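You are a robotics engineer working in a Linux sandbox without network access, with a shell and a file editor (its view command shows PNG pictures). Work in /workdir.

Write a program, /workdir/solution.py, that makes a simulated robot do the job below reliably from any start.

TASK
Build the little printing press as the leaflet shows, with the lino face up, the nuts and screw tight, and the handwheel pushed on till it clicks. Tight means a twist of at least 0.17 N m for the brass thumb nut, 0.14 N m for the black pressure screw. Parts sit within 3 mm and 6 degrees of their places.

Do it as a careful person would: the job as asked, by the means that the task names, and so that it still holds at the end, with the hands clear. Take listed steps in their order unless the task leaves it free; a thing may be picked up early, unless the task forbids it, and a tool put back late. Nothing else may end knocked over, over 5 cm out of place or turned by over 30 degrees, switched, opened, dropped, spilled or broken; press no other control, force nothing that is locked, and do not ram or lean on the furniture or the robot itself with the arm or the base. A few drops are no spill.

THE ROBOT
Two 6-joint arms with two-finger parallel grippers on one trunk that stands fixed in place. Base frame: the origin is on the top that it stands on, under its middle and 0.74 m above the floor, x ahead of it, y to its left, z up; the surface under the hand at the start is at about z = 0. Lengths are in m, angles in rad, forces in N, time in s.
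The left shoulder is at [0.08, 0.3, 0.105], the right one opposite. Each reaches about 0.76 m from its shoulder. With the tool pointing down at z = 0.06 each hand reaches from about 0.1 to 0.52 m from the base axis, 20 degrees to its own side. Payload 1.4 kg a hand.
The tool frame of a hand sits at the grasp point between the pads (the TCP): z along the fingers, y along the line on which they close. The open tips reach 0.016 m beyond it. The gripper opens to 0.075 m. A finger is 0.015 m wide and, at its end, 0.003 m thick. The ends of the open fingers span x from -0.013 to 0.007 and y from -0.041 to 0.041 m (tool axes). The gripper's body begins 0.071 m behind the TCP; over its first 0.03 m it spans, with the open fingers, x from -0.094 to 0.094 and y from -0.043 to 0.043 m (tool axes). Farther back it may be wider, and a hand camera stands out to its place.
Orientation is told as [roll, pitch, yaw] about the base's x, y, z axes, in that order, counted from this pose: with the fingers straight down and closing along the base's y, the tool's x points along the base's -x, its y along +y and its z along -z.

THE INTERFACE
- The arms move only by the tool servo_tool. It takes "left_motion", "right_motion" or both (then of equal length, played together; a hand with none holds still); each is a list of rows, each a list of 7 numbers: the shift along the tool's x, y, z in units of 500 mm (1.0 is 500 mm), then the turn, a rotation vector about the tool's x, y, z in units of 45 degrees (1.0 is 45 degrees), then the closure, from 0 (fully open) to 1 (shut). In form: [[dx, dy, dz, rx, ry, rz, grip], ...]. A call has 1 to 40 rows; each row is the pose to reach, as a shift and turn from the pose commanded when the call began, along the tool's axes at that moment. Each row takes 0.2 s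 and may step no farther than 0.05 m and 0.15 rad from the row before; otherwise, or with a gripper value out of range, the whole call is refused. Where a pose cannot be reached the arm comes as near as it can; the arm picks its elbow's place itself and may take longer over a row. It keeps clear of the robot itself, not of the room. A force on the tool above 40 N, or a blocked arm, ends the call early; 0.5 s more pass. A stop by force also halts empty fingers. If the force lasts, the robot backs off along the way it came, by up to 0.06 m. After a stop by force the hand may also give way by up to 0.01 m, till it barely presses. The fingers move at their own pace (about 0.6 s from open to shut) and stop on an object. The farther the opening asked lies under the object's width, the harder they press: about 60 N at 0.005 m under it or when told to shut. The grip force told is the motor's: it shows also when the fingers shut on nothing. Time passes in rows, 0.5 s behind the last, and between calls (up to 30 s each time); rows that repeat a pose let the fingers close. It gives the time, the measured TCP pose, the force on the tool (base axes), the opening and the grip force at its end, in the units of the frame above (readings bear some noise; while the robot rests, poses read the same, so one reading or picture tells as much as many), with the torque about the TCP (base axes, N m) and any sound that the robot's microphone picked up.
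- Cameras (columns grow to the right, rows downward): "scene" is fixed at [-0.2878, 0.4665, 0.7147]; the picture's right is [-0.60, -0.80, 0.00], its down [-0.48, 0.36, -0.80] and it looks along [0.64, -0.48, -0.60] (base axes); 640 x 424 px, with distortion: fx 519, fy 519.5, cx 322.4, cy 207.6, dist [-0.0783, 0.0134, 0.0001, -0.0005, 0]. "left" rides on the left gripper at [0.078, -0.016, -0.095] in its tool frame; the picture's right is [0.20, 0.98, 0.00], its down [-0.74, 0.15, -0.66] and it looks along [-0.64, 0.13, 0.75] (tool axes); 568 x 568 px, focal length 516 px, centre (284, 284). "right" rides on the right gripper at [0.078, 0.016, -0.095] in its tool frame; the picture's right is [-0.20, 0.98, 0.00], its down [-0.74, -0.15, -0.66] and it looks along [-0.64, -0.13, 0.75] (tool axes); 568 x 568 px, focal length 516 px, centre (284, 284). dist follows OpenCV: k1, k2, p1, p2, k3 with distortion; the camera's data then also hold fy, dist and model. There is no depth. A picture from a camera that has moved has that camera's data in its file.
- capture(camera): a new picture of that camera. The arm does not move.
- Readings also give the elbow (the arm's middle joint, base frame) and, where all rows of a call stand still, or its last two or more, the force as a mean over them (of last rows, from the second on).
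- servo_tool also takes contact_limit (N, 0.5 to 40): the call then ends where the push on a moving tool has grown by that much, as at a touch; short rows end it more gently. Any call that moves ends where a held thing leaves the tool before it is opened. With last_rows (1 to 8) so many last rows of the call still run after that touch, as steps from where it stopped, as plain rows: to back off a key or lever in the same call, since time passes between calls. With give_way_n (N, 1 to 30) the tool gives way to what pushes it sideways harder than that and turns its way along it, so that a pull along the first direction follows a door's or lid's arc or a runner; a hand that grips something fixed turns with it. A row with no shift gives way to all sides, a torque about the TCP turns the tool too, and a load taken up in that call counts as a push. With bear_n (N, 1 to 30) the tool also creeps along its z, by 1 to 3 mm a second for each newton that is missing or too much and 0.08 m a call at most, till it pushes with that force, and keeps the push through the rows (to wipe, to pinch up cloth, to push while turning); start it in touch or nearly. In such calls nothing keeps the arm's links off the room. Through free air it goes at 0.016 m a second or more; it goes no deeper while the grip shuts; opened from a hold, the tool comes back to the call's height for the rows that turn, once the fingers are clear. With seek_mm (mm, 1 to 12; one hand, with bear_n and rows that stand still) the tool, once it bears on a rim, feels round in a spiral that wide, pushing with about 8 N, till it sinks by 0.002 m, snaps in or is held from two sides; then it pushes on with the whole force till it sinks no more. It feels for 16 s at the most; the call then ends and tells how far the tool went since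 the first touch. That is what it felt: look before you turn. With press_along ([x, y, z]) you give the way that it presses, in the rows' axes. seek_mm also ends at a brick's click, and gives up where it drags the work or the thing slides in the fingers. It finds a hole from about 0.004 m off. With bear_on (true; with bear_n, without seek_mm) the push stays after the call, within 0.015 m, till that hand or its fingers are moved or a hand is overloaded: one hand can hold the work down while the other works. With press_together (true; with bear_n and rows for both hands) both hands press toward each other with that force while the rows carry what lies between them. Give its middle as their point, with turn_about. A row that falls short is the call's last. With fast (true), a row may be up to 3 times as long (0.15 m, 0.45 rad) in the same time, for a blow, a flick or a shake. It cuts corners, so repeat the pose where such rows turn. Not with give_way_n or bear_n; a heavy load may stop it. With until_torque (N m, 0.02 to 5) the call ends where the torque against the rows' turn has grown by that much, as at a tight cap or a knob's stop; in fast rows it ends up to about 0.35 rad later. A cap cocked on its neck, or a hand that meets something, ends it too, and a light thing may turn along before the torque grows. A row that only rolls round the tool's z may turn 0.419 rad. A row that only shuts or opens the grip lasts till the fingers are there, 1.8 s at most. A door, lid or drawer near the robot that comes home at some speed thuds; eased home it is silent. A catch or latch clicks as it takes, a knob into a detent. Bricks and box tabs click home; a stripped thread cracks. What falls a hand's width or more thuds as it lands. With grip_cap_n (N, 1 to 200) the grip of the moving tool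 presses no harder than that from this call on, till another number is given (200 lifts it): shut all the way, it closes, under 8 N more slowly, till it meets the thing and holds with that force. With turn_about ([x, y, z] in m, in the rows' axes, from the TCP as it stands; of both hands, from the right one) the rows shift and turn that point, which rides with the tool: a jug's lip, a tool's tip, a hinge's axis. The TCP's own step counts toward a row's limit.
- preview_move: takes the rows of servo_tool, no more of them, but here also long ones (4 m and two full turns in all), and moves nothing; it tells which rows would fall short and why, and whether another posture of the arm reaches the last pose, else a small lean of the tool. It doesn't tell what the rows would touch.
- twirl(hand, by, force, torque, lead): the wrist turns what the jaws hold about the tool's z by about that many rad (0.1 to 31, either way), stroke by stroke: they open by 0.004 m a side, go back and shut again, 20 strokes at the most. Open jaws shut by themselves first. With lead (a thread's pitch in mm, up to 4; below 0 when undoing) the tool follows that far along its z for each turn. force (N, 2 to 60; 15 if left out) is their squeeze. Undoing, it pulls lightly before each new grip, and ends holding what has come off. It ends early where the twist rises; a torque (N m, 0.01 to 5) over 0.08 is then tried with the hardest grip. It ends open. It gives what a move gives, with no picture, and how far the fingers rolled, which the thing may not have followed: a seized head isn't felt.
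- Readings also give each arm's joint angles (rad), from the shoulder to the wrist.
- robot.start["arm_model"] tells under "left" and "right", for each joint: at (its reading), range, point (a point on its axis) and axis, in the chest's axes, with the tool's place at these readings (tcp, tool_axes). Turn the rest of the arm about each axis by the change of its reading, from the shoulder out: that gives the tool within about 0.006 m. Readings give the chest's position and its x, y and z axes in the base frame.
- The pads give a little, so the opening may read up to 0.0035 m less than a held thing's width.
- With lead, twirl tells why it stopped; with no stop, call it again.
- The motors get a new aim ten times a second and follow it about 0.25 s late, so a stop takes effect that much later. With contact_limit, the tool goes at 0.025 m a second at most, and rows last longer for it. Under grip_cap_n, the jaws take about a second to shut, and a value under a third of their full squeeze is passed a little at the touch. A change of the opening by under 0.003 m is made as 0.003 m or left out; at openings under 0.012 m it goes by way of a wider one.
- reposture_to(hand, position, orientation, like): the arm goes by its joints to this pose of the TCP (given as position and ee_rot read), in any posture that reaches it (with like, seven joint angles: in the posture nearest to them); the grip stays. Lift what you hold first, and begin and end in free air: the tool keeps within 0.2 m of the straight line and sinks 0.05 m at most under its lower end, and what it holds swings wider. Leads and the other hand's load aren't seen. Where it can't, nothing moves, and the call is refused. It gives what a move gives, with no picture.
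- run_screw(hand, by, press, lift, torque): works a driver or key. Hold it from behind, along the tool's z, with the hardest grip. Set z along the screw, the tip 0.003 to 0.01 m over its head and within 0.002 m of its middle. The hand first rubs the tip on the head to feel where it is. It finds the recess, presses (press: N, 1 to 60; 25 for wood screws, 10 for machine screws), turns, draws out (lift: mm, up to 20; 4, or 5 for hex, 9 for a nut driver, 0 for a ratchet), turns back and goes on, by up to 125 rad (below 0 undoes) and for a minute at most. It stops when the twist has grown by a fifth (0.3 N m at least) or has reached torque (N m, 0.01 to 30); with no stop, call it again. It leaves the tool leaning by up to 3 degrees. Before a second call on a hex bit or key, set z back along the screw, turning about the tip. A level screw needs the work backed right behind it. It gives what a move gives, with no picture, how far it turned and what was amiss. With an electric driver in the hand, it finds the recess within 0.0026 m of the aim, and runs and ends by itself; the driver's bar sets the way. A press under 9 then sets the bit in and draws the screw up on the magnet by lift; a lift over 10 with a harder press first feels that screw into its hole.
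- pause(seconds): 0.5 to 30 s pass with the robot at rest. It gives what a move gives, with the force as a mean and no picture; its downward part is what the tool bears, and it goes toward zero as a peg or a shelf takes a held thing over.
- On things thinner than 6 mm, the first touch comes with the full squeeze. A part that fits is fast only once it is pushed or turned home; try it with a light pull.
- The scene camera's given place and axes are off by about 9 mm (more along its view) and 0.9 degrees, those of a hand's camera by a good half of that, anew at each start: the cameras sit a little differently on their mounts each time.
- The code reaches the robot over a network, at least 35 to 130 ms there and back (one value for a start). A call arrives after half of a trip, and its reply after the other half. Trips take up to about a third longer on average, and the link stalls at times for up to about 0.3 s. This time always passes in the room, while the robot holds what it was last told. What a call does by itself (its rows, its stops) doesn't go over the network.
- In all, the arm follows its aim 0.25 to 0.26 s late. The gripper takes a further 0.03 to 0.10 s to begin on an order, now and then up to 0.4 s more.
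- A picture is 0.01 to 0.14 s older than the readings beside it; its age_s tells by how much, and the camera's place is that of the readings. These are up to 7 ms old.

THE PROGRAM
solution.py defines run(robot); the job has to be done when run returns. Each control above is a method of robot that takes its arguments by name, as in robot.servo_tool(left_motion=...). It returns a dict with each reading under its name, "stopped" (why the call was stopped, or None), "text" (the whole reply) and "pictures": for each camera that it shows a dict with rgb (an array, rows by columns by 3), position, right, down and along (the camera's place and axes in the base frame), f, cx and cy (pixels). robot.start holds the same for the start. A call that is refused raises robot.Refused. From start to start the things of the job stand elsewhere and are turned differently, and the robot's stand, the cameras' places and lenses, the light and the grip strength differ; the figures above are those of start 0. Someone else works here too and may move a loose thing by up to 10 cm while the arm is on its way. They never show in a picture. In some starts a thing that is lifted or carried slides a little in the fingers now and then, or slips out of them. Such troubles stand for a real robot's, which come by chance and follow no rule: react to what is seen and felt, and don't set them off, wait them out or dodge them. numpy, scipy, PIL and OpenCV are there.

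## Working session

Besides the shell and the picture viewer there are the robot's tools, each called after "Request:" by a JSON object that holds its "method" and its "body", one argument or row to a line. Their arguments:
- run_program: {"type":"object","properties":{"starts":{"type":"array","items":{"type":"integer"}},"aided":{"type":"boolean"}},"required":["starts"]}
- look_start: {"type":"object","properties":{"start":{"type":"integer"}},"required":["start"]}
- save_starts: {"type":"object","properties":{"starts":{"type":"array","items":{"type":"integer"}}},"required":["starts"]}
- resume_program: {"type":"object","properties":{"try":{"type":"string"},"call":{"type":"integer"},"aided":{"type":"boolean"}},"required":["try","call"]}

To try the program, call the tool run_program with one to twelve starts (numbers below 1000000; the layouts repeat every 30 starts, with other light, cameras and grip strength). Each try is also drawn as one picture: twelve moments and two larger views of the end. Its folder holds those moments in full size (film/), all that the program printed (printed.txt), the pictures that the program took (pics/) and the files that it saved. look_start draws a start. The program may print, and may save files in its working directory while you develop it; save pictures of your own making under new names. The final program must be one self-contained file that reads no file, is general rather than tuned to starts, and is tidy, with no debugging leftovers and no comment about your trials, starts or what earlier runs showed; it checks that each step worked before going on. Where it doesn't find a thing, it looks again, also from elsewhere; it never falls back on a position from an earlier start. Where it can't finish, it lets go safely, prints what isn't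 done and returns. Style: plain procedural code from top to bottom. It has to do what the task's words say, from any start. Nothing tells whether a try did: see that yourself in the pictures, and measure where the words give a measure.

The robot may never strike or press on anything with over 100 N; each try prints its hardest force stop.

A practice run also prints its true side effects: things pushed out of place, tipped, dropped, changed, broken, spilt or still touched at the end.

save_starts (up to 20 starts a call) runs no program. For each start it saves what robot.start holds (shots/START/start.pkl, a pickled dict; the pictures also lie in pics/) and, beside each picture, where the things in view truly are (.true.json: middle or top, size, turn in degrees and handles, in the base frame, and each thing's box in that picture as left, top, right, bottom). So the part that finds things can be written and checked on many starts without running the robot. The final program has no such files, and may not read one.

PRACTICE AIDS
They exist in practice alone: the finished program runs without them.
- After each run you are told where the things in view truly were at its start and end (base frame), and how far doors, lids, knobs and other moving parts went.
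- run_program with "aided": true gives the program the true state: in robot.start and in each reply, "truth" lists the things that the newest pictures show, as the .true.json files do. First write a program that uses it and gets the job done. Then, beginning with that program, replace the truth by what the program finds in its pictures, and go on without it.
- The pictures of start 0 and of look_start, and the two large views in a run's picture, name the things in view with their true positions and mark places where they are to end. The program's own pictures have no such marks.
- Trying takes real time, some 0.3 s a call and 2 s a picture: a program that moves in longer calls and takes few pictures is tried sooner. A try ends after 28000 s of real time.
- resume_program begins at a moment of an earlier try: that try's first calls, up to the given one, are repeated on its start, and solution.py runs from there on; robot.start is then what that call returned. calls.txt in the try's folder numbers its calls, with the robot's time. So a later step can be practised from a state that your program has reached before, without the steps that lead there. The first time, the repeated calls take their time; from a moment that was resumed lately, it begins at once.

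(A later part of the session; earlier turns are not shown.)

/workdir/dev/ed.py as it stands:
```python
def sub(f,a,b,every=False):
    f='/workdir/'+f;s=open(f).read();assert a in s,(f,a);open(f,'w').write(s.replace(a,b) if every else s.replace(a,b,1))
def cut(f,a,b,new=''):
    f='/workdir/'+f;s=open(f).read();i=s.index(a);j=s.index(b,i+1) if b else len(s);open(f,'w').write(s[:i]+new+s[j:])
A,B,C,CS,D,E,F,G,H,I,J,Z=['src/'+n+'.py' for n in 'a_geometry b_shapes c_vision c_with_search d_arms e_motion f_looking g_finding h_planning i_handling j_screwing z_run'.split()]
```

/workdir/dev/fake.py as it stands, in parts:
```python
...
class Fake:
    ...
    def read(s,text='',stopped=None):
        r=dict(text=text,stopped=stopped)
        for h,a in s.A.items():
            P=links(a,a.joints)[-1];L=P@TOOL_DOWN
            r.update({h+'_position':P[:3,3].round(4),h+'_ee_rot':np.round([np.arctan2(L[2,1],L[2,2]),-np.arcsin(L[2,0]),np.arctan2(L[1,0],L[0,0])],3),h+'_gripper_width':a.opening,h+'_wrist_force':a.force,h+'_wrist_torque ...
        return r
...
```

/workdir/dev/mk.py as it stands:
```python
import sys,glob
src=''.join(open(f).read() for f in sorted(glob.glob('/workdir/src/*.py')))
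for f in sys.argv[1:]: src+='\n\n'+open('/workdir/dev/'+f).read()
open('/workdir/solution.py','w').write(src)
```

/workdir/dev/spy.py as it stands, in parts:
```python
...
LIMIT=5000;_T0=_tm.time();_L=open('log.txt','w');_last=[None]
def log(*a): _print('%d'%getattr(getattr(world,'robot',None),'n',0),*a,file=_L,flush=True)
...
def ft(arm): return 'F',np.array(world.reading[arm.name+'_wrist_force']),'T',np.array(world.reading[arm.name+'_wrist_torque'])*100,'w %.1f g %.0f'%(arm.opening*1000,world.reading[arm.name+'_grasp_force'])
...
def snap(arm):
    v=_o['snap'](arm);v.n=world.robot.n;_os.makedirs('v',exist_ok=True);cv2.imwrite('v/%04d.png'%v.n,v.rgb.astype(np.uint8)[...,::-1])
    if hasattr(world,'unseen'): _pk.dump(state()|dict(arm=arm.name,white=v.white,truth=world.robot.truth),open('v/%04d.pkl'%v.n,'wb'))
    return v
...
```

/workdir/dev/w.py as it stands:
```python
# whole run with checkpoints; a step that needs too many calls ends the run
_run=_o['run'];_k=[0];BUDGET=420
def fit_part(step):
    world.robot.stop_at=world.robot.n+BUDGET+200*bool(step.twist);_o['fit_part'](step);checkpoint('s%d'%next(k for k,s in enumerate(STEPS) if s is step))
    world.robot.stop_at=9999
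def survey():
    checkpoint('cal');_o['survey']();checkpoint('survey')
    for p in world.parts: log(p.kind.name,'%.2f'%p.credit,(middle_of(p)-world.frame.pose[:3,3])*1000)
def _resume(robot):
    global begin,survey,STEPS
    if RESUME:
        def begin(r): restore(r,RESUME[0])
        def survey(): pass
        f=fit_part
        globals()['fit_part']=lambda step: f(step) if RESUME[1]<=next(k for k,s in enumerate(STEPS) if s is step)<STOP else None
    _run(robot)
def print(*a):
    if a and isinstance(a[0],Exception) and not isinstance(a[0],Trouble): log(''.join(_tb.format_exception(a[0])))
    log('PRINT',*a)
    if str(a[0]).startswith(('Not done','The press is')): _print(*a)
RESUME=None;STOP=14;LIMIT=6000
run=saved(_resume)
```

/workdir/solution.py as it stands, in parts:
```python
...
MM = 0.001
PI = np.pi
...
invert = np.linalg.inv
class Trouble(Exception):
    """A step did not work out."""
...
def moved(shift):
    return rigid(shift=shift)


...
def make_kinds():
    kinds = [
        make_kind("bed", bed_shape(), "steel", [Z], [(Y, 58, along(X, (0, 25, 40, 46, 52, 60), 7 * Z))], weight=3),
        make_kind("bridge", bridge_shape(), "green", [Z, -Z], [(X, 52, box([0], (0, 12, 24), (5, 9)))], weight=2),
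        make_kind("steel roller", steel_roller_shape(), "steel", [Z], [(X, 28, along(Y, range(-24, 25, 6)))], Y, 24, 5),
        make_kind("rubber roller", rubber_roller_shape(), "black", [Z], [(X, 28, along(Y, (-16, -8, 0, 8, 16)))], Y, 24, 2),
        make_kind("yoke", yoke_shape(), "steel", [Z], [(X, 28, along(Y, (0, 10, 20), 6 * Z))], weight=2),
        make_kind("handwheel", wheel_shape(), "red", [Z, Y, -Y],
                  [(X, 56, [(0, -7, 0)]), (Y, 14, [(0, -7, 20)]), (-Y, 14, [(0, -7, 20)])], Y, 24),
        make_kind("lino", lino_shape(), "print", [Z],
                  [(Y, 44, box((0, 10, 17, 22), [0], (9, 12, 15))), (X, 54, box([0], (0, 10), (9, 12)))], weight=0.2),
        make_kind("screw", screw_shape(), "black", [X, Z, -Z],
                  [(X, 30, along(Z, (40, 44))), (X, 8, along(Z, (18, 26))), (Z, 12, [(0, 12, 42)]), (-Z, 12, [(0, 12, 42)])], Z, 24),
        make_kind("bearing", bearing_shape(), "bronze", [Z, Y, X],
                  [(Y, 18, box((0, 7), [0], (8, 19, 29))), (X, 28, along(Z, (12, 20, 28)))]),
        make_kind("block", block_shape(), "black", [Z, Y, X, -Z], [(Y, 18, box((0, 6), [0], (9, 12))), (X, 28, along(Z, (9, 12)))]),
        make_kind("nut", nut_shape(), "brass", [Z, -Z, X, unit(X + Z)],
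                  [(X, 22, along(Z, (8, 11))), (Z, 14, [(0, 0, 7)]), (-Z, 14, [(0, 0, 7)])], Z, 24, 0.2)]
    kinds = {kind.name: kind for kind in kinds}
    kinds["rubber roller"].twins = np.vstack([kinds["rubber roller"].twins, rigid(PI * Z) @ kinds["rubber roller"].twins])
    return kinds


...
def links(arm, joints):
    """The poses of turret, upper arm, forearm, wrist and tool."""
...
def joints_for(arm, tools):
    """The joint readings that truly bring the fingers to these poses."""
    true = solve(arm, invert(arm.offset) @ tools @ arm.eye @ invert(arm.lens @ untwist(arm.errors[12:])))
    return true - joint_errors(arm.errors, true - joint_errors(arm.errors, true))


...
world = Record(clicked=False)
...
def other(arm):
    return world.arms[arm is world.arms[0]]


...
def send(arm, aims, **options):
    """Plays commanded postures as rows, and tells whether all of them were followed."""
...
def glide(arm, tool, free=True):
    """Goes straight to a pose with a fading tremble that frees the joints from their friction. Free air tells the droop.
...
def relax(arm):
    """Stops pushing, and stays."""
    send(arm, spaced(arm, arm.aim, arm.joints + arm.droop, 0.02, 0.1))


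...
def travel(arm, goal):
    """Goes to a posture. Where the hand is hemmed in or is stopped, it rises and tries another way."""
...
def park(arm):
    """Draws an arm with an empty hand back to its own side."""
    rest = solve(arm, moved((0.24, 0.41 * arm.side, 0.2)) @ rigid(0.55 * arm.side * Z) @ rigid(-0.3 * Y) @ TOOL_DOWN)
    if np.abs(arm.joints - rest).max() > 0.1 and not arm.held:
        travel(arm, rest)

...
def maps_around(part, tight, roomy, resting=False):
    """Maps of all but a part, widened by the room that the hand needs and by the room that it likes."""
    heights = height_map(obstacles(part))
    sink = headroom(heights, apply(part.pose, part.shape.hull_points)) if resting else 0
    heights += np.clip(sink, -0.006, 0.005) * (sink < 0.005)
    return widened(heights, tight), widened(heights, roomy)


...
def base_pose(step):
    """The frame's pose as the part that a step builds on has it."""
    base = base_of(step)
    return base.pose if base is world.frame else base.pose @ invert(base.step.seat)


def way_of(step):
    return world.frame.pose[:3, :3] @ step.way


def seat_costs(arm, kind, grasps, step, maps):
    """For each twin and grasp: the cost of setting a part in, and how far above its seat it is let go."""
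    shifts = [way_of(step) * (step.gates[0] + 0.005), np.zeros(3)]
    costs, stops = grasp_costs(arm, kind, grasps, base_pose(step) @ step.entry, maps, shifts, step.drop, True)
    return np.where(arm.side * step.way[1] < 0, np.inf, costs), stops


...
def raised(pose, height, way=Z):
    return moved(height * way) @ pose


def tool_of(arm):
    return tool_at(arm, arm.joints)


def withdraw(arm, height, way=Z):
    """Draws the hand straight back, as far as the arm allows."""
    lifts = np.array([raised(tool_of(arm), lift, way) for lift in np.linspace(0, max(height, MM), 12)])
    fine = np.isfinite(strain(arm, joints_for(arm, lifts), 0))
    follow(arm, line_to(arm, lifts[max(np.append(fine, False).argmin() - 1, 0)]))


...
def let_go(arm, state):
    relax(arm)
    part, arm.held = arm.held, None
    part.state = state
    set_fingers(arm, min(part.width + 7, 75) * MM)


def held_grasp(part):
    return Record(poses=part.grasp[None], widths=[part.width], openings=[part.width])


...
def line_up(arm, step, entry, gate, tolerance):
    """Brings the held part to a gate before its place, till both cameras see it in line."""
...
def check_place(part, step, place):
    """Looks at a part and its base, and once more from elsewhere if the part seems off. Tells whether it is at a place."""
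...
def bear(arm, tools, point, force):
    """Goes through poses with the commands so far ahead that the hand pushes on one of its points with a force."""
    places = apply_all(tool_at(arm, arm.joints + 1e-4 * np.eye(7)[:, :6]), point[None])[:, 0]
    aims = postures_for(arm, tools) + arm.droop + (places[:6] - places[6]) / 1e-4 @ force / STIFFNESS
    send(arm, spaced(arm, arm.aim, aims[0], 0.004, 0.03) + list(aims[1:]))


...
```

```bash
cd /workdir/dev; cat > x7.py <<'EOF'
# experiment: contact search for nuts and screw
STEPS=[s for s in STEPS if s.name in('bridge','nut','screw')];BUDGET=200;LIMIT=2400
def settle(part,step):
    check_place(part,step,step.entry)
def keep_bed_home(): return True
_set_in=set_in
def set_in(arm,step):
    if not step.twist: return _set_in(arm,step)
    part, way = arm.held, way_of(step)
    costs, stops = seat_costs(arm, part.kind, held_grasp(part), step, maps_around(part, 1, 4))
    if not np.isfinite(costs.min()):
        raise Trouble("the %s does not sit well in the fingers" % part.kind.name)
    entry = step.entry @ part.kind.twins[costs.argmin()]
    def tool_out(height): return raised(base_pose(step) @ entry, height, way) @ part.grasp
    def still_out(): return (tool_of(arm) - tool_out(0))[:3, 3] @ way
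    def off(): return (arm.held.pose-base_pose(step)@entry)[:3,3]*1000
    park(other(arm))
    travel(arm, joints_for(arm, tool_out(step.gates[0] + 0.005)))
    try:
        line_up(arm, step, entry, step.gates[0], 3 * MM)
        for attempt in range(7):
            line_up(arm, step, entry, step.gates[-1], 1.5*MM)
            a=world.chance.uniform(0,2*PI);aside=np.array([np.cos(a),np.sin(a),0])*MM*[0,1,1,2,2,0,0][attempt]
            glide(arm,moved(aside)@tool_out(step.gates[-1]-0.001))
            o0=off();t0=world.robot.t;mode=['seek','own','seek','own','seek','own','seek'][attempt]
            if mode=='seek':
                ok=send(arm,[arm.aim]*3,bear_n=4,seek_mm=4,press_along=(-way@links(arm,arm.aim)[-1][:3,:3]).tolist())
                log('TEXT',[l for l in world.reading['text'].split('\n') if not l.startswith(('left_','right_','time','chest','picture'))])
                o1=off();send(arm,[arm.aim]*2);log('held on',off()-o1)
            else:
                hub=invert(part.grasp)[:3,3];tool=moved(aside)@tool_out(0)
                turns=np.linspace(0,2*PI,13)[:,None];circle=np.cos(turns)*X+np.sin(turns)*Y
                for radius in (0,1.5,2.5,3.5,4.5,5.5):
                    bear(arm,[moved(s)@tool for s in radius*MM*circle+min(still_out(),step.gates[-1]-0.004)*way],hub,-4*way)
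                    log('   r',radius,off(),*ft(arm)[:2])
                    if still_out()<step.gates[-1]-0.007: break
            log('TRIAL',step.name,mode,'from',o0,'to',off(),'t %.1f'%(world.robot.t-t0),*ft(arm)[:2])
            snap(other(arm));log('TRUE',[(np.round(np.array(t['centre'])*1000,1).tolist(),t['tilt']) for t in world.robot.truth if t['name'] in('brass thumb nut','black pressure screw','press frame') and t['centre'][2]>0.07])
            if attempt>=5 and still_out()<4*MM: return let_go(arm,'set')
            relax(arm);withdraw(arm,step.gates[-1]+0.002-still_out(),way)
        return let_go(arm,'set')
    finally:
        withdraw(arm, step.gates[0] + 0.005 - still_out(), way)
EOF
python - <<'EOF'
from ed import *
sub(B,'''(Z, 12, [(0, 12, 42)]), (-Z, 12, [(0, 12, 42)])]''','''(Z, 15, [(0, 12, 41)]), (-Z, 15, [(0, 12, 41)])]''')
EOF
cd ..; python dev/mk.py spy.py w.py x7.py; python -c "import ast;ast.parse(open('solution.py').read())"; grep -a "fingers 0 -> 1[0-9]\." runs/027_start{20,11,17}/log.txt | tail -8; grep -a "plan screw" runs/027*/log.txt | cut -c1-120
```

```text
runs/027_start11/log.txt:376 fingers 0 -> 17.1
runs/027_start17/log.txt:84 fingers 0 -> 17.5
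runs/027_start17/log.txt:134 fingers 0 -> 17.5
runs/027_start17/log.txt:380 fingers 0 -> 17.0
runs/027_start17/log.txt:417 fingers 0 -> 17.0
runs/027_start17/log.txt:1196 fingers 0 -> 14.5
runs/027_start17/log.txt:1233 fingers 0 -> 14.3
runs/027_start17/log.txt:1249 fingers 0 -> 14.0
runs/027_start0/log.txt:952 plan screw left cost 5.1 w 12 [ 22.3   4.3  42.  -52.4 -90.7  90.7] 12
runs/027_start0/log.txt:992 plan screw left cost 1.1 w 30 [   8.7   -0.    42.5  149.7   -0.  -100. ] 0
runs/027_start11/log.txt:1024 plan screw left cost 1.4 w 30 [   9.     0.    39.   127.3   -0.  -127.3] 0
runs/027_start17/log.txt:1076 plan screw left cost 1.3 w 30 [   8.7   -2.3   39.  -119.3   15.7  119.3] 0
runs/027_start17/log.txt:1091 plan screw left cost 2.0 w 30 [   8.7    0.    42.5  149.7   -0.  -100. ] 0
runs/027_start17/log.txt:1179 plan screw left cost 7.1 w 12 [ 22.3  -4.3  42.   52.4 -90.7 -90.7] 12
runs/027_start17/log.txt:1189 plan screw right cost 8.9 w 12 [  6.7 -20.3  42.   47.3 -95.8 -95.8] 12
runs/027_start17/log.txt:1203 plan screw right cost 11.2 w 12 [ 23.2  -2.8  42.   57.1 -85.5 -85.5] 12
runs/027_start17/log.txt:1224 plan screw left cost 13.3 w 12 [  9.7 -20.7  42.   47.3 -95.8 -95.8] 12
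runs/027_start17/log.txt:1242 plan screw right cost 15.1 w 12 [ 10.8 -19.4  42.   52.4 -90.7 -90.7] 12
runs/027_start17/log.txt:1264 plan screw left cost 1.1 w 30 [   8.7   -0.    42.5  149.7   -0.  -100. ] 0
runs/027_start17/log.txt:1351 plan screw left cost 1.8 w 30 [   5.7    3.3   46.3   33.2 -124.    16.4] 0
runs/027_start17/log.txt:1362 plan screw left cost 3.0 w 30 [   8.5   -2.3   41.8 -110.8   14.6  126.4] 0
runs/027_start2/log.txt:975 plan screw left cost 4.8 w 12 [  7.7 -19.   42.   52.4 -90.7 -90.7] 12
runs/027_start20/log.txt:1159 plan screw left cost 4.6 w 30 [  14.1   -6.4   44.7 -118.2   31.7  103.6] 0
runs/027_start24/log.txt:1450 plan screw left cost 1.3 w 30 [   9.    -0.    39.   127.3   -0.  -127.3] 0
runs/027_start29/log.txt:850 plan screw left cost 1.6 w 30 [   6.5   -0.    46.3   -0.  -127.5   -0. ] 0
runs/027_start29/log.txt:856 plan screw left cost 3.5 w 30 [   6.5    0.    46.3   -0.  -127.5   -0. ] 0
runs/027_start29/log.txt:862 plan screw left cost 4.9 w 30 [  10.4   -2.8   47.4  -15.7 -119.2   -9.1] 0
runs/027_start29/log.txt:934 plan screw right cost 1.3 w 30 [  8.3  -0.   43.6 155.9  -0.  -90. ] 0
runs/027_start29/log.txt:949 plan screw right cost 1.7 w 30 [   6.5   -0.    46.3   -0.  -127.5   -0. ] 0
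runs/027_start29/log.txt:959 plan screw left cost 2.7 w 30 [   9.1   -0.    40.2  135.3   -0.  -118.7] 0
runs/027_start8/log.txt:1089 plan screw left cost 1.1 w 30 [   8.7    0.    42.5  149.7   -0.  -100. ] 0
runs/027_start8/log.txt:1194 plan screw left cost 1.6 w 30 [  6.7   3.9  44.7 145.5  39.  -71.8] 0
runs/027_start8/log.txt:1206 plan screw left cost 2.5 w 30 [   9.    -0.    39.   127.3   -0.  -127.3] 0
runs/027_start8/log.txt:1292 plan screw left cost 2.5 w 30 [   2.1   -0.    39.3  135.3   -0.  -118.7] 0
```

Request:
{"method": "run_program", "body": {
  "starts": [20,11,17,8,24,3],
  "aided": true
}}

```text
start 20: the program ran to its end; ended at 1031 s after 420 calls; force stops 0; side effects: pressure screw is still touched; picture: runs/028_start20/film.png
truly, at the start (base frame, m): bronze fork bearing middle [0.196, 0.12, 0.019], turned 26.0 degrees; bronze fork bearing middle [0.176, -0.051, 0.009], turned -167.0 degrees; black pressure block middle [0.497, -0.039, 0.014], turned -151.0 degrees; steel roller middle [0.26, -0.337, 0.026], turned 154.0 degrees; press bed middle [0.39, 0.17, 0.021], turned -90.0 degrees; lino block middle [0.2, 0.191, 0.011], turned 76.0 degrees; black rubber roller middle [0.35, -0.325, 0.026], turned 174.0 degrees; steel yoke middle [0.4, 0.035, 0.021], turned -90.0 degrees; green bridge plate middle [0.429, -0.408, 0.018], turned -76.0 degrees; brass thumb nut middle [0.373, -0.523, 0.007], turned 10.0 degrees; brass thumb nut middle [0.452, -0.516, 0.01], turned 68.0 degrees; black pressure screw middle [0.455, 0.054, 0.021], turned -146.0 degrees; red handwheel middle [0.326, -0.442, 0.034], turned -180.0 degrees; press frame middle [0.38, -0.13, 0.079], turned -90.0 degrees; press parts board middle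 [0.36, -0.13, 0.015], turned -90.0 degrees; blue relief ink can middle [0.562, 0.53, 0.027], turned -90.0 degrees
truly, at the end (base frame, m): bronze fork bearing middle [0.195, 0.12, 0.019], turned 25.0 degrees; black pressure block middle [0.509, 0.159, 0.014], turned -127.0 degrees; bronze fork bearing middle [0.176, -0.051, 0.009], turned -167.0 degrees; steel roller middle [0.261, -0.337, 0.026], turned 161.0 degrees; press bed middle [0.391, 0.17, 0.021], turned -90.0 degrees; lino block middle [0.199, 0.191, 0.011], turned 77.0 degrees; black rubber roller middle [0.351, -0.325, 0.026], turned -179.0 degrees; steel yoke middle [0.401, 0.035, 0.021], turned -90.0 degrees; green bridge plate middle [0.381, -0.129, 0.135], turned 90.0 degrees; brass thumb nut middle [0.401, -0.171, 0.151], turned 120.0 degrees; brass thumb nut middle [0.363, -0.089, 0.151], turned -167.0 degrees; black pressure screw middle [0.381, -0.127, 0.166], turned 151.0 degrees; red handwheel middle [0.327, -0.442, 0.034], turned -180.0 degrees; press frame middle [0.382, -0.13, 0.079], turned -90.0 degrees; press parts board middle [0.361, -0.13, 0.015], turned -90.0 degrees; press leaflet middle [0.632, -0.09, 0.133], turned -91.0 degrees
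"solution.py", line 911, in follow
    return send(arm, spaced(arm, arm.aim, aims[0], 0.045, 0.14) + list(aims[1:]), **options)
  File "solution.py", line 874, in send
    take(world.robot.servo_tool(**{arm.name + "_motion": rows}, **options))
         ~~~~~~~~~~~~~~~~~~~~~~^^^^^^^^^^^^^^^^^^^^^^^^^^^^^^^^^^^^^^^^^^^
  File "solution.py", line 2243, in call
    assert _tm.time()-_T0<LIMIT and s.n<s.stop_at,'time is up'
           ^^^^^^^^^^^^^^^^^^^^^^^^^^^^^^^^^^^^^^
AssertionError: time is up

real 2402 s cpu 186 s calls 420

start 11: the program ran to its end; ended at 970 s after 388 calls; force stops 0; side effects: right nut is still touched; picture: runs/028_start11/film.png
truly, at the start (base frame, m): black pressure block middle [0.444, 0.089, 0.014], turned 124.0 degrees; bronze fork bearing middle [0.217, 0.168, 0.024], turned 30.0 degrees; black pressure block middle [0.317, -0.048, 0.014], turned -89.0 degrees; steel roller middle [0.26, -0.337, 0.026], turned 155.0 degrees; press bed middle [0.39, 0.17, 0.021], turned -90.0 degrees; lino block middle [0.132, 0.026, 0.007], turned 124.0 degrees; black rubber roller middle [0.35, -0.325, 0.026], turned 179.0 degrees; steel yoke middle [0.4, 0.035, 0.021], turned -90.0 degrees; green bridge plate middle [0.434, -0.31, 0.023], turned 61.0 degrees; brass thumb nut middle [0.48, -0.489, 0.013], turned -43.0 degrees; brass thumb nut middle [0.429, -0.455, 0.013], turned 75.0 degrees; black pressure screw middle [0.351, 0.081, 0.021], turned 93.0 degrees; red handwheel middle [0.324, -0.442, 0.034], turned 0.0 degrees; press frame middle [0.38, -0.13, 0.079], turned -90.0 degrees; press parts board middle [0.36, -0.13, 0.015], turned -90.0 degrees; blue relief ink can middle [0.562, 0.53, 0.027], turned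 -90.0 degrees
truly, at the end (base frame, m): bronze fork bearing middle [0.304, 0.225, 0.024], turned -179.0 degrees; black pressure block middle [0.444, 0.09, 0.014], turned 124.0 degrees; black pressure block middle [0.317, -0.047, 0.014], turned -89.0 degrees; steel roller middle [0.26, -0.336, 0.026], turned 43.0 degrees; press bed middle [0.39, 0.171, 0.021], turned -90.0 degrees; lino block middle [0.132, 0.026, 0.007], turned 124.0 degrees; black rubber roller middle [0.35, -0.324, 0.026], turned -24.0 degrees; green bridge plate middle [0.379, -0.129, 0.135], turned 90.0 degrees; brass thumb nut middle [0.361, -0.088, 0.151], turned -15.0 degrees; brass thumb nut middle [0.398, -0.17, 0.159], turned 146.0 degrees; red handwheel middle [0.324, -0.441, 0.034], turned 0.0 degrees; press frame middle [0.379, -0.129, 0.079], turned -90.0 degrees; press parts board middle [0.36, -0.129, 0.015], turned -90.0 degrees; press leaflet middle [0.635, -0.08, 0.133], turned -90.0 degrees
"solution.py", line 911, in follow
    return send(arm, spaced(arm, arm.aim, aims[0], 0.045, 0.14) + list(aims[1:]), **options)
  File "solution.py", line 874, in send
    take(world.robot.servo_tool(**{arm.name + "_motion": rows}, **options))
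         ~~~~~~~~~~~~~~~~~~~~~~^^^^^^^^^^^^^^^^^^^^^^^^^^^^^^^^^^^^^^^^^^^
  File "solution.py", line 2243, in call
    assert _tm.time()-_T0<LIMIT and s.n<s.stop_at,'time is up'
           ^^^^^^^^^^^^^^^^^^^^^^^^^^^^^^^^^^^^^^
AssertionError: time is up

real 2400 s cpu 178 s calls 388

start 17: the program ran to its end; ended at 938 s after 369 calls; force stops 2, the hardest at 49 N; side effects: left nut is still touched; bridge is still touched; picture: runs/028_start17/film.png
truly, at the start (base frame, m): bronze fork bearing middle [0.223, 0.11, 0.024], turned -79.0 degrees; black pressure block middle [0.469, 0.242, 0.014], turned -81.0 degrees; bronze fork bearing middle [0.135, 0.198, 0.018], turned 34.0 degrees; black pressure block middle [0.472, -0.074, 0.014], turned 81.0 degrees; steel roller middle [0.26, -0.187, 0.026], turned 149.0 degrees; press bed middle [0.39, 0.32, 0.021], turned -90.0 degrees; lino block middle [0.248, 0.025, 0.013], turned 122.0 degrees; black rubber roller middle [0.35, -0.175, 0.026], turned 173.0 degrees; steel yoke middle [0.4, 0.185, 0.021], turned -90.0 degrees; green bridge plate middle [0.43, -0.125, 0.019], turned -1.0 degrees; brass thumb nut middle [0.516, -0.337, 0.01], turned -60.0 degrees; brass thumb nut middle [0.401, -0.316, 0.013], turned 81.0 degrees; black pressure screw middle [0.315, 0.196, 0.021], turned -140.0 degrees; red handwheel middle [0.326, -0.292, 0.034], turned -180.0 degrees; folded red t-shirt middle [0.3, -0.515, 0.031], turned -89.0 degrees; folded red t-shirt middle [0.31, -0.511, 0.01], turned -91.0 degrees
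truly, at the end (base frame, m): bronze fork bearing middle [0.221, 0.108, 0.024], turned -79.0 degrees; black pressure block middle [0.467, 0.24, 0.014], turned -80.0 degrees; bronze fork bearing middle [0.135, 0.198, 0.018], turned 34.0 degrees; black pressure block middle [0.47, -0.076, 0.014], turned 81.0 degrees; press bed middle [0.388, 0.318, 0.021], turned -90.0 degrees; lino block middle [0.236, 0.02, 0.013], turned 112.0 degrees; black rubber roller middle [0.348, -0.177, 0.026], turned -8.0 degrees; steel yoke middle [0.398, 0.183, 0.021], turned -90.0 degrees; green bridge plate middle [0.352, 0.028, 0.135], turned -72.0 degrees; brass thumb nut middle [0.39, 0.073, 0.136], turned 6.0 degrees; brass thumb nut middle [0.322, 0.062, 0.151], turned 140.0 degrees; red handwheel middle [0.324, -0.294, 0.034], turned -180.0 degrees; press frame middle [0.352, 0.029, 0.079], turned -72.0 degrees; press parts board middle [0.358, 0.018, 0.015], turned -90.0 degrees; press leaflet middle [0.635, 0.07, 0.133], turned -90.0 degrees
"solution.py", line 911, in follow
    return send(arm, spaced(arm, arm.aim, aims[0], 0.045, 0.14) + list(aims[1:]), **options)
  File "solution.py", line 874, in send
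    take(world.robot.servo_tool(**{arm.name + "_motion": rows}, **options))
         ~~~~~~~~~~~~~~~~~~~~~~^^^^^^^^^^^^^^^^^^^^^^^^^^^^^^^^^^^^^^^^^^^
  File "solution.py", line 2243, in call
    assert _tm.time()-_T0<LIMIT and s.n<s.stop_at,'time is up'
           ^^^^^^^^^^^^^^^^^^^^^^^^^^^^^^^^^^^^^^
AssertionError: time is up

real 2472 s cpu 191 s calls 369

start 8: the program ran to its end; ended at 1331 s after 466 calls; force stops 0; side effects: none; picture: runs/028_start8/film.png
truly, at the start (base frame, m): bronze fork bearing middle [0.241, 0.276, 0.024], turned 77.0 degrees; black pressure block middle [0.452, 0.156, 0.014], turned 144.0 degrees; bronze fork bearing middle [0.215, -0.093, 0.024], turned 171.0 degrees; black pressure block middle [0.486, 0.005, 0.014], turned 2.0 degrees; steel roller middle [0.26, -0.287, 0.026], turned 148.0 degrees; press bed middle [0.39, 0.22, 0.021], turned -90.0 degrees; lino block middle [0.183, 0.05, 0.01], turned 93.0 degrees; black rubber roller middle [0.35, -0.275, 0.026], turned 174.0 degrees; steel yoke middle [0.4, 0.085, 0.021], turned -90.0 degrees; green bridge plate middle [0.484, -0.308, 0.02], turned 40.0 degrees; brass thumb nut middle [0.312, -0.428, 0.013], turned -120.0 degrees; brass thumb nut middle [0.475, -0.39, 0.013], turned -90.0 degrees; black pressure screw middle [0.346, 0.148, 0.021], turned -96.0 degrees; red handwheel middle [0.326, -0.392, 0.034], turned -180.0 degrees; press frame middle [0.38, -0.08, 0.079], turned -90.0 degrees; press parts board middle [0.36, -0.08, 0.015], turned -90.0 degrees
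truly, at the end (base frame, m): bronze fork bearing middle [0.241, 0.276, 0.024], turned 78.0 degrees; black pressure block middle [0.452, 0.156, 0.014], turned 144.0 degrees; bronze fork bearing middle [0.215, -0.093, 0.024], turned 171.0 degrees; black pressure block middle [0.486, 0.005, 0.014], turned 2.0 degrees; steel roller middle [0.26, -0.287, 0.026], turned 137.0 degrees; press bed middle [0.39, 0.22, 0.021], turned -90.0 degrees; lino block middle [0.183, 0.05, 0.009], turned 93.0 degrees; black rubber roller middle [0.35, -0.275, 0.026], turned -165.0 degrees; steel yoke middle [0.4, 0.085, 0.021], turned -90.0 degrees; green bridge plate middle [0.38, -0.08, 0.135], turned 90.0 degrees; brass thumb nut middle [0.11, 0.076, 0.011], turned -57.0 degrees; black pressure screw middle [0.346, 0.148, 0.021], turned -96.0 degrees; red handwheel middle [0.326, -0.392, 0.034], turned -180.0 degrees; press frame middle [0.38, -0.08, 0.079], turned -90.0 degrees; press parts board middle [0.36, -0.08, 0.015], turned -90.0 degrees; press leaflet middle [0.628, 0.046, 0.133], turned -91.0 degrees
"solution.py", line 911, in follow
    return send(arm, spaced(arm, arm.aim, aims[0], 0.045, 0.14) + list(aims[1:]), **options)
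  File "solution.py", line 874, in send
    take(world.robot.servo_tool(**{arm.name + "_motion": rows}, **options))
         ~~~~~~~~~~~~~~~~~~~~~~^^^^^^^^^^^^^^^^^^^^^^^^^^^^^^^^^^^^^^^^^^^
  File "solution.py", line 2243, in call
    assert _tm.time()-_T0<LIMIT and s.n<s.stop_at,'time is up'
           ^^^^^^^^^^^^^^^^^^^^^^^^^^^^^^^^^^^^^^
AssertionError: time is up

real 2406 s cpu 379 s calls 466

start 24: the program ran to its end; ended at 974 s after 416 calls; force stops 1, the hardest at 41 N; side effects: right nut is still touched; bridge is still touched; picture: runs/028_start24/film.png
truly, at the start (base frame, m): bronze fork bearing middle [0.214, -0.019, 0.024], turned 51.0 degrees; black pressure block middle [0.508, 0.18, 0.014], turned 9.0 degrees; bronze fork bearing middle [0.276, 0.06, 0.024], turned 25.0 degrees; black pressure block middle [0.508, 0.109, 0.014], turned -65.0 degrees; steel roller middle [0.26, -0.237, 0.026], turned 150.0 degrees; press bed middle [0.39, 0.27, 0.021], turned -90.0 degrees; lino block middle [0.257, 0.295, 0.013], turned 22.0 degrees; black rubber roller middle [0.35, -0.225, 0.026], turned 172.0 degrees; steel yoke middle [0.4, 0.135, 0.021], turned -90.0 degrees; green bridge plate middle [0.472, -0.206, 0.022], turned -179.0 degrees; brass thumb nut middle [0.39, -0.382, 0.013], turned -68.0 degrees; brass thumb nut middle [0.468, -0.408, 0.013], turned 98.0 degrees; black pressure screw middle [0.309, 0.14, 0.021], turned -157.0 degrees; red handwheel middle [0.326, -0.342, 0.034], turned -180.0 degrees; press frame middle [0.38, -0.03, 0.079], turned -90.0 degrees; press parts board middle [0.36, -0.03, 0.015], turned -90.0 degrees
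truly, at the end (base frame, m): bronze fork bearing middle [0.179, -0.038, 0.009], turned 9.0 degrees; black pressure block middle [0.506, 0.178, 0.014], turned 9.0 degrees; bronze fork bearing middle [0.267, 0.067, 0.024], turned 41.0 degrees; black pressure block middle [0.506, 0.107, 0.014], turned -65.0 degrees; steel roller middle [0.258, -0.239, 0.026], turned 1.0 degrees; press bed middle [0.388, 0.268, 0.021], turned -90.0 degrees; lino block middle [0.255, 0.293, 0.013], turned 22.0 degrees; black rubber roller middle [0.348, -0.227, 0.026], turned -3.0 degrees; steel yoke middle [0.398, 0.133, 0.021], turned -90.0 degrees; green bridge plate middle [0.305, 0.002, 0.136], turned -42.0 degrees; brass thumb nut middle [0.262, 0.016, 0.151], turned 23.0 degrees; brass thumb nut middle [0.379, 0.019, 0.08], turned 9.0 degrees; black pressure screw middle [0.307, 0.139, 0.021], turned 173.0 degrees; red handwheel middle [0.324, -0.344, 0.034], turned -180.0 degrees; press frame middle [0.305, 0.002, 0.079], turned -42.0 degrees; press parts board middle [0.358, -0.032, 0.015], turned -90.0 degrees
"solution.py", line 911, in follow
    return send(arm, spaced(arm, arm.aim, aims[0], 0.045, 0.14) + list(aims[1:]), **options)
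  File "solution.py", line 874, in send
    take(world.robot.servo_tool(**{arm.name + "_motion": rows}, **options))
         ~~~~~~~~~~~~~~~~~~~~~~^^^^^^^^^^^^^^^^^^^^^^^^^^^^^^^^^^^^^^^^^^^
  File "solution.py", line 2243, in call
    assert _tm.time()-_T0<LIMIT and s.n<s.stop_at,'time is up'
           ^^^^^^^^^^^^^^^^^^^^^^^^^^^^^^^^^^^^^^
AssertionError: time is up

real 2400 s cpu 190 s calls 416

start 3: the program ran to its end; ended at 1199 s after 468 calls; force stops 1, the hardest at 43 N; side effects: none; picture: runs/028_start3/film.png
truly, at the start (base frame, m): bronze fork bearing middle [0.151, 0.137, 0.018], turned 166.0 degrees; black pressure block middle [0.492, 0.21, 0.014], turned -86.0 degrees; bronze fork bearing middle [0.141, 0.082, 0.018], turned -5.0 degrees; steel roller middle [0.26, -0.287, 0.026], turned 158.0 degrees; press bed middle [0.39, 0.22, 0.021], turned -90.0 degrees; lino block middle [0.195, -0.05, 0.01], turned -89.0 degrees; black rubber roller middle [0.35, -0.275, 0.026], turned 174.0 degrees; steel yoke middle [0.4, 0.085, 0.021], turned -90.0 degrees; green bridge plate middle [0.461, -0.304, 0.023], turned 165.0 degrees; brass thumb nut middle [0.504, -0.47, 0.01], turned -166.0 degrees; brass thumb nut middle [0.508, -0.39, 0.013], turned -70.0 degrees; black pressure screw middle [0.397, 0.286, 0.03], turned -152.0 degrees; red handwheel middle [0.326, -0.392, 0.034], turned -180.0 degrees; press frame middle [0.38, -0.08, 0.079], turned -90.0 degrees; press parts board middle [0.36, -0.08, 0.015], turned -90.0 degrees; blue relief ink can middle [0.562, 0.58, 0.027], turned -90.0 degrees
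truly, at the end (base frame, m): bronze fork bearing middle [0.151, 0.137, 0.018], turned 166.0 degrees; black pressure block middle [0.49, 0.21, 0.014], turned -86.0 degrees; bronze fork bearing middle [0.141, 0.082, 0.018], turned -5.0 degrees; steel roller middle [0.259, -0.287, 0.026], turned 148.0 degrees; press bed middle [0.388, 0.22, 0.021], turned -90.0 degrees; lino block middle [0.193, -0.05, 0.01], turned -90.0 degrees; black rubber roller middle [0.349, -0.275, 0.026], turned -179.0 degrees; steel yoke middle [0.399, 0.085, 0.021], turned -90.0 degrees; green bridge plate middle [0.375, -0.082, 0.135], turned -89.0 degrees; brass thumb nut middle [0.357, -0.04, 0.151], turned 44.0 degrees; black pressure screw middle [0.395, 0.286, 0.03], turned -152.0 degrees; red handwheel middle [0.325, -0.392, 0.034], turned -180.0 degrees; folded red t-shirt middle [0.3, -0.615, 0.031], turned -89.0 degrees; folded red t-shirt middle [0.31, -0.611, 0.01], turned -91.0 degrees; press frame middle [0.376, -0.081, 0.079], turned -89.0 degrees; press parts board middle [0.359, -0.08, 0.015], turned -90.0 degrees
.py", line 2274, in snap
    v=_o['snap'](arm);v.n=world.robot.n;_os.makedirs('v',exist_ok=True);cv2.imwrite('v/%04d.png'%v.n,v.rgb.astype(np.uint8)[...,::-1])
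  File "solution.py", line 1092, in snap
    shot = world.robot.capture(camera=arm.name)["pictures"][arm.name]
           ~~~~~~~~~~~~~~~~~~~^^^^^^^^^^^^^^^^^
  File "solution.py", line 2243, in call
    assert _tm.time()-_T0<LIMIT and s.n<s.stop_at,'time is up'
           ^^^^^^^^^^^^^^^^^^^^^^^^^^^^^^^^^^^^^^
AssertionError: time is up

real 2403 s cpu 272 s calls 468
```

```bash
cd /workdir/dev; for s in 20 11 3; do echo == $s; W=200 ./lg 028:$s 0 9999 "TRIAL|PRINT|STOPPED|checkpoint"; done; W=600 ./lg 028:20 0 9999 "TEXT" | head -5
```

```text
== 20
34 checkpoint cal sim 88 real 158
72 checkpoint survey sim 237 real 387
83 PRINT the fingers do not get round the bridge
115 checkpoint s0 sim 336 real 525
142 STOPPED stopped in row 3 (right hand): it sank and bears again, or is held from two sides; the commanded pose is now the measured one
143 TRIAL nut seek from [0.6 -1 10.3] to [13.7 9.6 -6.1] t 10.2 F [-0.1 1 -0.6]
159 TRIAL nut own from [-0.4 0 8.6] to [2.3 0.2 7.1] t 20.6 F [-5 -2.6 2.3]
167 STOPPED stopped in row 3 (right hand): it sank and bears again, or is held from two sides; the commanded pose is now the measured one
168 TRIAL nut seek from [-0.3 -1.7 8.8] to [14.3 10.9 -5.2] t 10.7 F [-0.7 -0.1 -0.8]
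181 TRIAL nut own from [1 -1.2 7.6] to [0.2 0.6 -1] t 20.6 F [-3 -1.8 2.2]
192 STOPPED stopped in row 3 (right hand): it sank and bears again, or is held from two sides; the commanded pose is now the measured one
193 TRIAL nut seek from [-0.1 1.6 9.1] to [12.5 10.1 -5.5] t 8.3 F [-0.7 -0.4 -0.3]
206 TRIAL nut own from [-1 -1.3 8.3] to [1.5 0.6 6.7] t 20.5 F [-3.8 -1.7 2.6]
214 STOPPED stopped in row 3 (right hand): it sank and bears again, or is held from two sides; the commanded pose is now the measured one
215 TRIAL nut seek from [0.1 -0.2 9.2] to [1.8 1.9 1.2] t 9.4 F [-0.1 -0.9 -0.1]
220 checkpoint s1 sim 586 real 1158
259 TRIAL nut seek from [0.2 -0 10.7] to [2.3 -0 -1.7] t 19.3 F [-7.4 -0.2 7.5]
269 TRIAL nut own from [-0.4 0.2 -0.8] to [-0.4 0.6 -1.2] t 3.5 F [0.5 1.2 13.6]
284 STOPPED stopped in row 3 (right hand): it sank and bears again, or is held from two sides; the commanded pose is now the measured one
285 TRIAL nut seek from [9.6 1 12] to [13.9 4.5 -6.6] t 19.2 F [-0.4 0.7 -0.3]
300 TRIAL nut own from [-0 2.9 9.5] to [-0.9 1.6 7.5] t 19.7 F [-5.2 -1.5 2.1]
316 TRIAL nut seek from [1.6 0.7 10.1] to [4.8 -0.1 8] t 18.5 F [2.4 0.6 8.8]
354 TRIAL nut own from [-0.2 -0.4 10] to [-2.3 -0.2 3.3] t 4.0 F [0.1 1.1 2.5]
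359 checkpoint s2 sim 903 real 2108
407 STOPPED stopped in row 3 (left hand): it sank and bears again, or is held from two sides; the commanded pose is now the measured one
408 TRIAL screw seek from [-0.6 0.3 10.7] to [1.6 -4.9 -0.5] t 10.2 F [0.1 0.3 0.3]
 world.robot.stop_at=world.robot.n+BUDGET+200*bool(step.twist);_o['fit_part'](step);checkpoint('s%d'%next(k for k,s in enumerate(STEPS) if s is step))
== 11
34 checkpoint cal sim 87 real 159
69 checkpoint survey sim 234 real 370
80 PRINT the fingers do not get round the bridge
111 checkpoint s0 sim 329 real 519
141 TRIAL nut seek from [0.3 0.1 8.8] to [1 1.8 -1.1] t 18.9 F [4.5 -1.8 7.7]
152 TRIAL nut own from [-0.7 0.2 1.9] to [-0.9 -0 -0.3] t 3.8 F [6.5 -0.1 3.2]
169 TRIAL nut seek from [1.2 -0.2 9.8] to [8.8 3 4.2] t 18.6 F [3.7 1 6]
201 TRIAL nut own from [2.1 -0.7 11.8] to [1.1 -0.8 -1.4] t 20.3 F [-4.9 -1 -0.3]
220 STOPPED stopped in row 3 (right hand): it sank and bears again, or is held from two sides; the commanded pose is now the measured one
221 TRIAL nut seek from [0.5 -0.2 7.7] to [1.1 0.2 -0.2] t 13.9 F [-0.8 -0.5 -0.3]
234 TRIAL nut own from [0.4 0.2 9] to [-0.5 -1.9 2.2] t 4.4 F [0.3 0.2 1.5]
239 checkpoint s1 sim 618 real 1396
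248 PRINT the nut is not where it was seen
271 STOPPED stopped in row 3 (right hand): it sank and bears again, or is held from two sides; the commanded pose is now the measured one
272 TRIAL nut seek from [-0.8 -0.2 9.4] to [2 0.6 2] t 16.2 F [0 -0.4 0.7]
292 TRIAL nut own from [-1.1 1.5 9.9] to [-0.5 0.3 0.2] t 17.5 F [-3 -1.2 0.7]
301 TRIAL nut seek from [-1.5 -0.7 10] to [2.2 1.6 -3.6] t 19.3 F [-10.4 -3.4 7.4]
333 PRINT the nut cannot be lined up
378 TRIAL nut seek from [1.5 0.3 10.6] to [5.5 1.2 3] t 18.8 F [2.7 1.7 8.9]
 world.robot.stop_at=world.robot.n+BUDGET+200*bool(step.twist);_o['fit_part'](step);checkpoint('s%d'%next(k for k,s in enumerate(STEPS) if s is step))
== 3
39 checkpoint cal sim 102 real 164
73 checkpoint survey sim 240 real 384
122 checkpoint s0 sim 358 real 575
161 TRIAL nut seek from [-0.6 -0.4 11] to [3.4 0.9 6.5] t 18.5 F [1.3 2.6 11.4]
197 PRINT the nut cannot be lined up
241 TRIAL nut seek from [0 -0 10.6] to [-1.8 3.1 -1.4] t 19.1 F [7.1 -1 6.6]
254 TRIAL nut own from [-0.8 -0.9 0] to [-1.3 -0.7 -0.8] t 3.8 F [6.6 0.8 3.1]
263 TRIAL nut seek from [-0.2 0.2 0.2] to [1.8 0.9 -3.2] t 20.0 F [2.1 3.3 7.9]
273 TRIAL nut own from [-1.8 -0.4 0.3] to [-2.3 -0.6 -0.5] t 3.7 F [4 1.7 4.5]
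284 TRIAL nut seek from [-0.7 0.1 -0.1] to [2 -0.3 -2.6] t 19.7 F [1.8 1.9 7]
292 TRIAL nut own from [0.1 0 0.2] to [-0.6 -0.6 -1.1] t 4.0 F [2.1 2.6 0.3]
297 checkpoint s1 sim 744 real 1633
311 PRINT the fingers did not close well on the nut
321 PRINT the fingers do not get round the nut
331 STOPPED stopped in row 22 (right hand): the force on the tool passed its limit at 43 N (the readings are from after the stop); the commanded pose is now the measured one
393 PRINT the nut cannot be lined up
397 PRINT the right arm finds no free way
451 PRINT no nut was found
 world.robot.stop_at=world.robot.n+BUDGET+200*bool(step.twist);_o['fit_part'](step);checkpoint('s%d'%next(k for k,s in enumerate(STEPS) if s is step))
142 TEXT ["right joints allow a turn about the tool's z of: [1.92, -2.094]", 'the right tool went since the first touch: [0.0058, 0.0042, -0.015]', 'stopped in row 3 (right hand): it sank and bears again, or is held from two sides; the commanded pose is now the measured one']
167 TEXT ["right joints allow a turn about the tool's z of: [1.92, -2.094]", 'the right tool went since the first touch: [0.0047, 0.0033, -0.0109]', 'stopped in row 3 (right hand): it sank and bears again, or is held from two sides; the commanded pose is now the measured one']
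192 TEXT ["right joints allow a turn about the tool's z of: [2.094, -2.094]", 'the right tool went since the first touch: [0.0028, 0.0013, -0.0104]', 'stopped in row 3 (right hand): it sank and bears again, or is held from two sides; the commanded pose is now the measured one']
214 TEXT ["right joints allow a turn about the tool's z of: [2.094, -2.094]", 'the right tool went since the first touch: [-0.0002, -0.0004, -0.0078]', 'stopped in row 3 (right hand): it sank and bears again, or is held from two sides; the commanded pose is now the measured one']
258 TEXT ["right joints allow a turn about the tool's z of: [1.92, -2.269]", 'the right tool went since the first touch: [0.0004, 0.0002, -0.0007]']
```

```bash
cd /workdir/dev; W=120 ./lg 028:20 130 216 "TRIAL| r |TRUE|measure"; for s in 17 24 8; do echo == $s; W=120 ./lg 028:$s 0 9999 "TRIAL|PRINT|limit|checkpoint s[0-9]" | head -24; done
```

```text
134 measure True 0.89/0.70:0.87 0.80/0.49:0.92 [-18 40.4 157.9 0.8 -0.1 -165.1] grasp [13.1 3.6 18.5]
137 measure True 0.87/0.64:0.84 0.83/0.55:0.92 [-20.3 41.5 148.8 -1.3 -1.1 -164.7] grasp [13.4 4 18.4]
140 measure True 0.93/0.75:0.83 0.68/0.56:0.91 [-18.6 42.3 149.6 -0.1 0.8 -164.9] grasp [13.2 4.7 18.4]
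142 STOPPED stopped in row 3 (right hand): it sank and bears again, or is held from two sides; the commanded pose is now
142 TEXT ["right joints allow a turn about the tool's z of: [1.92, -2.094]", 'the right tool went since the first touch:
143 TRIAL nut seek from [0.6 -1 10.3] to [13.7 9.6 -6.1] t 10.2 F [-0.1 1 -0.6]
144 TRUE [([375.0, -82.0, 145.0], 0), ([380.0, -130.0, 79.0], 0)]
149 measure True 0.86/0.75:0.88 0.75/0.55:0.92 [-19.7 39 147 -3.5 -1.6 -165] grasp [12.6 4.5 17.2]
152 measure True 0.86/0.73:0.91 0.78/0.51:0.91 [-19.2 39.8 149 -1.4 -1.4 -165] grasp [12.9 4.7 17]
154 r 0 [0 -0.6 7.3] F [-0.5 0.1 3.8]
155 r 1.5 [0.3 -1.1 7.7] F [-1.6 -0.2 4]
156 r 2.5 [0.4 -0.8 7.6] F [-2.8 -1.4 4.2]
157 r 3.5 [0.8 -0.5 7.3] F [-3.4 -2.5 2.2]
158 r 4.5 [1.7 -0.3 7.5] F [-2.7 -2.1 3.4]
159 r 5.5 [2.3 0.2 7.1] F [-5 -2.6 2.3]
159 TRIAL nut own from [-0.4 0 8.6] to [2.3 0.2 7.1] t 20.6 F [-5 -2.6 2.3]
160 TRUE [([365.0, -90.0, 159.0], 2), ([380.0, -130.0, 79.0], 0)]
165 measure True 0.92/0.80:0.88 0.90/0.54:0.92 [-18.8 39.9 148.3 -0.9 -0.6 -165.1] grasp [13.1 4.7 16.9]
167 STOPPED stopped in row 3 (right hand): it sank and bears again, or is held from two sides; the commanded pose is now
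167 TEXT ["right joints allow a turn about the tool's z of: [1.92, -2.094]", 'the right tool went since the first touch:
168 TRIAL nut seek from [-0.3 -1.7 8.8] to [14.3 10.9 -5.2] t 10.7 F [-0.7 -0.1 -0.8]
169 TRUE [([376.0, -81.0, 145.0], 0), ([380.0, -130.0, 79.0], 0)]
174 measure True 0.67/0.77:0.84 0.81/0.54:0.92 [-19.1 41.3 146 -1.5 1.7 -164.9] grasp [12.5 4.1 17.1]
176 r 0 [0.1 -0.9 6.7] F [-0.4 0.3 4.1]
177 r 1.5 [0.5 -1.1 6.6] F [-0.9 -1.5 4.1]
178 r 2.5 [1.1 -1.3 6.6] F [-2.1 0 3.7]
179 r 3.5 [1.9 -0.6 6.4] F [-1.7 -0.8 3.4]
180 r 4.5 [2.2 -0.2 6.3] F [-3.6 -1.8 3.3]
181 r 5.5 [0.2 0.6 -1] F [-3 -1.8 2.2]
181 TRIAL nut own from [1 -1.2 7.6] to [0.2 0.6 -1] t 20.6 F [-3 -1.8 2.2]
182 TRUE [([362.0, -89.0, 152.0], 6), ([380.0, -130.0, 79.0], 0)]
187 measure True 0.78/0.79:0.84 0.75/0.51:0.92 [-19.8 39.2 148.9 -4.2 -1.4 -165.1] grasp [12.9 4.2 16.4]
190 measure True 0.75/0.79:0.85 0.75/0.51:0.92 [-19.9 40.9 147.6 0.5 -0.1 -165] grasp [12.7 4.2 16.4]
192 STOPPED stopped in row 3 (right hand): it sank and bears again, or is held from two sides; the commanded pose is now
192 TEXT ["right joints allow a turn about the tool's z of: [2.094, -2.094]", 'the right tool went since the first touch
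193 TRIAL nut seek from [-0.1 1.6 9.1] to [12.5 10.1 -5.5] t 8.3 F [-0.7 -0.4 -0.3]
194 TRUE [([374.0, -82.0, 146.0], 4), ([380.0, -130.0, 79.0], 0)]
199 measure True 0.68/0.67:0.75 0.85/0.51:0.93 [-19.4 40.3 146.3 -0.7 0.7 -164.8] grasp [12.8 4 16.4]
201 r 0 [-1 -1.7 7.2] F [0.4 2 5.4]
202 r 1.5 [-1.5 -1 7.2] F [-1.5 -2 3.6]
203 r 2.5 [-1.1 -1.2 7.1] F [-1.3 -1 3.6]
204 r 3.5 [-0.4 -1.6 7] F [-2.6 -2.6 4.3]
205 r 4.5 [0.7 -0.4 7.1] F [-5.6 -1.1 3]
206 r 5.5 [1.5 0.6 6.7] F [-3.8 -1.7 2.6]
206 TRIAL nut own from [-1 -1.3 8.3] to [1.5 0.6 6.7] t 20.5 F [-3.8 -1.7 2.6]
207 TRUE [([364.0, -89.0, 159.0], 3), ([380.0, -130.0, 79.0], 0)]
212 measure True 0.82/0.74:0.84 0.84/0.54:0.92 [-18 39.8 148.5 -2.5 -1.1 -165.1] grasp [13.4 4 16.2]
214 STOPPED stopped in row 3 (right hand): it sank and bears again, or is held from two sides; the commanded pose is now
214 TEXT ["right joints allow a turn about the tool's z of: [2.094, -2.094]", 'the right tool went since the first touch
215 TRIAL nut seek from [0.1 -0.2 9.2] to [1.8 1.9 1.2] t 9.4 F [-0.1 -0.9 -0.1]
216 TRUE [([362.0, -89.0, 152.0], 7), ([380.0, -130.0, 79.0], 0)]
== 17
97 checkpoint s0 sim 304 real 477
124 TRIAL nut seek from [-1 0.5 8.5] to [-2.2 3.8 -2] t 19.3 F [2.5 -2.5 10.9]
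137 TRIAL nut own from [-0.8 -0.5 0.5] to [-1.3 -0.3 -0.9] t 4.2 F [2.1 -3 7.7]
146 TRIAL nut seek from [-0.4 -0.2 0.3] to [-1.1 1.2 -1] t 19.3 F [8.1 6.6 4]
169 TRIAL nut own from [-6.3 -2.7 3] to [-6.7 -2.7 0.9] t 4.3 F [2.7 4.9 -6.7]
203 PRINT the nut cannot be lined up
272 TRIAL nut seek from [-0.4 0.1 10.9] to [7.3 12.1 -11.4] t 25.6 F [0.4 -3.1 4.8]
275 STOPPED stopped in row 4 (right hand): the force on the tool passed its limit at 49 N (the readings are from after t
296 TRIAL nut own from [-0.5 0.7 11.2] to [-6.4 -6 -4.3] t 5.1 F [0.4 -1 2.4]
322 TRIAL nut seek from [1.7 0.7 11.7] to [7.5 8.8 -15.8] t 23.4 F [2 -5.6 4.7]
325 STOPPED stopped in row 3 (right hand): the force on the tool passed its limit at 40 N (the readings are from after t
346 TRIAL nut own from [2.6 -1.4 11.3] to [-6.4 -10.4 -9.7] t 5.0 F [-0.9 0.1 1.4]
== 24
95 checkpoint s0 sim 264 real 427
127 TRIAL nut seek from [0.1 -0.5 10.1] to [1.5 1.5 -1.5] t 19.5 F [1.2 2.3 9.5]
135 TRIAL nut own from [0.2 -0.1 -0.4] to [-0.1 -0.2 -1.1] t 4.0 F [2 0.1 9.6]
149 TRIAL nut seek from [0.3 -1 0] to [-0.4 1.9 -1.6] t 19.4 F [6.7 2.1 6.2]
159 TRIAL nut own from [-0.6 -0.6 0.2] to [-1.2 -1.2 -1.3] t 4.1 F [5.3 1.4 -0.5]
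193 PRINT the nut cannot be lined up
215 PRINT the fingers did not close well on the nut
227 PRINT the fingers did not close well on the nut
236 PRINT the fingers do not get round the nut
283 PRINT the nut cannot be lined up
358 TRIAL nut seek from [-0.1 -0.4 10] to [12.5 -0.9 -45.5] t 24.5 F [0.3 2.5 3.8]
360 STOPPED stopped in row 4 (left hand): the force on the tool passed its limit at 41 N (the readings are from after th
383 TRIAL nut own from [0.3 -0.5 9] to [-5.8 4.8 -2.6] t 4.2 F [0.2 -0.3 0.5]
407 TRIAL nut seek from [1.1 0.7 10.1] to [10.3 2.1 -55.8] t 15.7 F [-0.3 2 2.3]
== 8
106 checkpoint s0 sim 307 real 492
142 TRIAL nut seek from [-0.4 0.1 10.2] to [0.5 0.2 -2.1] t 19.1 F [3.8 2.9 7.3]
157 TRIAL nut own from [-0.4 -1.7 3.3] to [-1.2 -1.4 -0] t 4.0 F [4.2 3.3 1.4]
183 TRIAL nut seek from [0.4 0.2 9.4] to [2.4 3.3 8] t 18.7 F [2.2 1.7 7.8]
213 PRINT the nut cannot be lined up
230 PRINT the nut is not where it was seen
248 PRINT the fingers did not close well on the nut
286 PRINT the fingers do not get round the nut
296 PRINT the nut is not where it was seen
310 PRINT the fingers did not close well on the nut
369 PRINT no nut was found
415 PRINT no nut was found
461 PRINT no nut was found
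```

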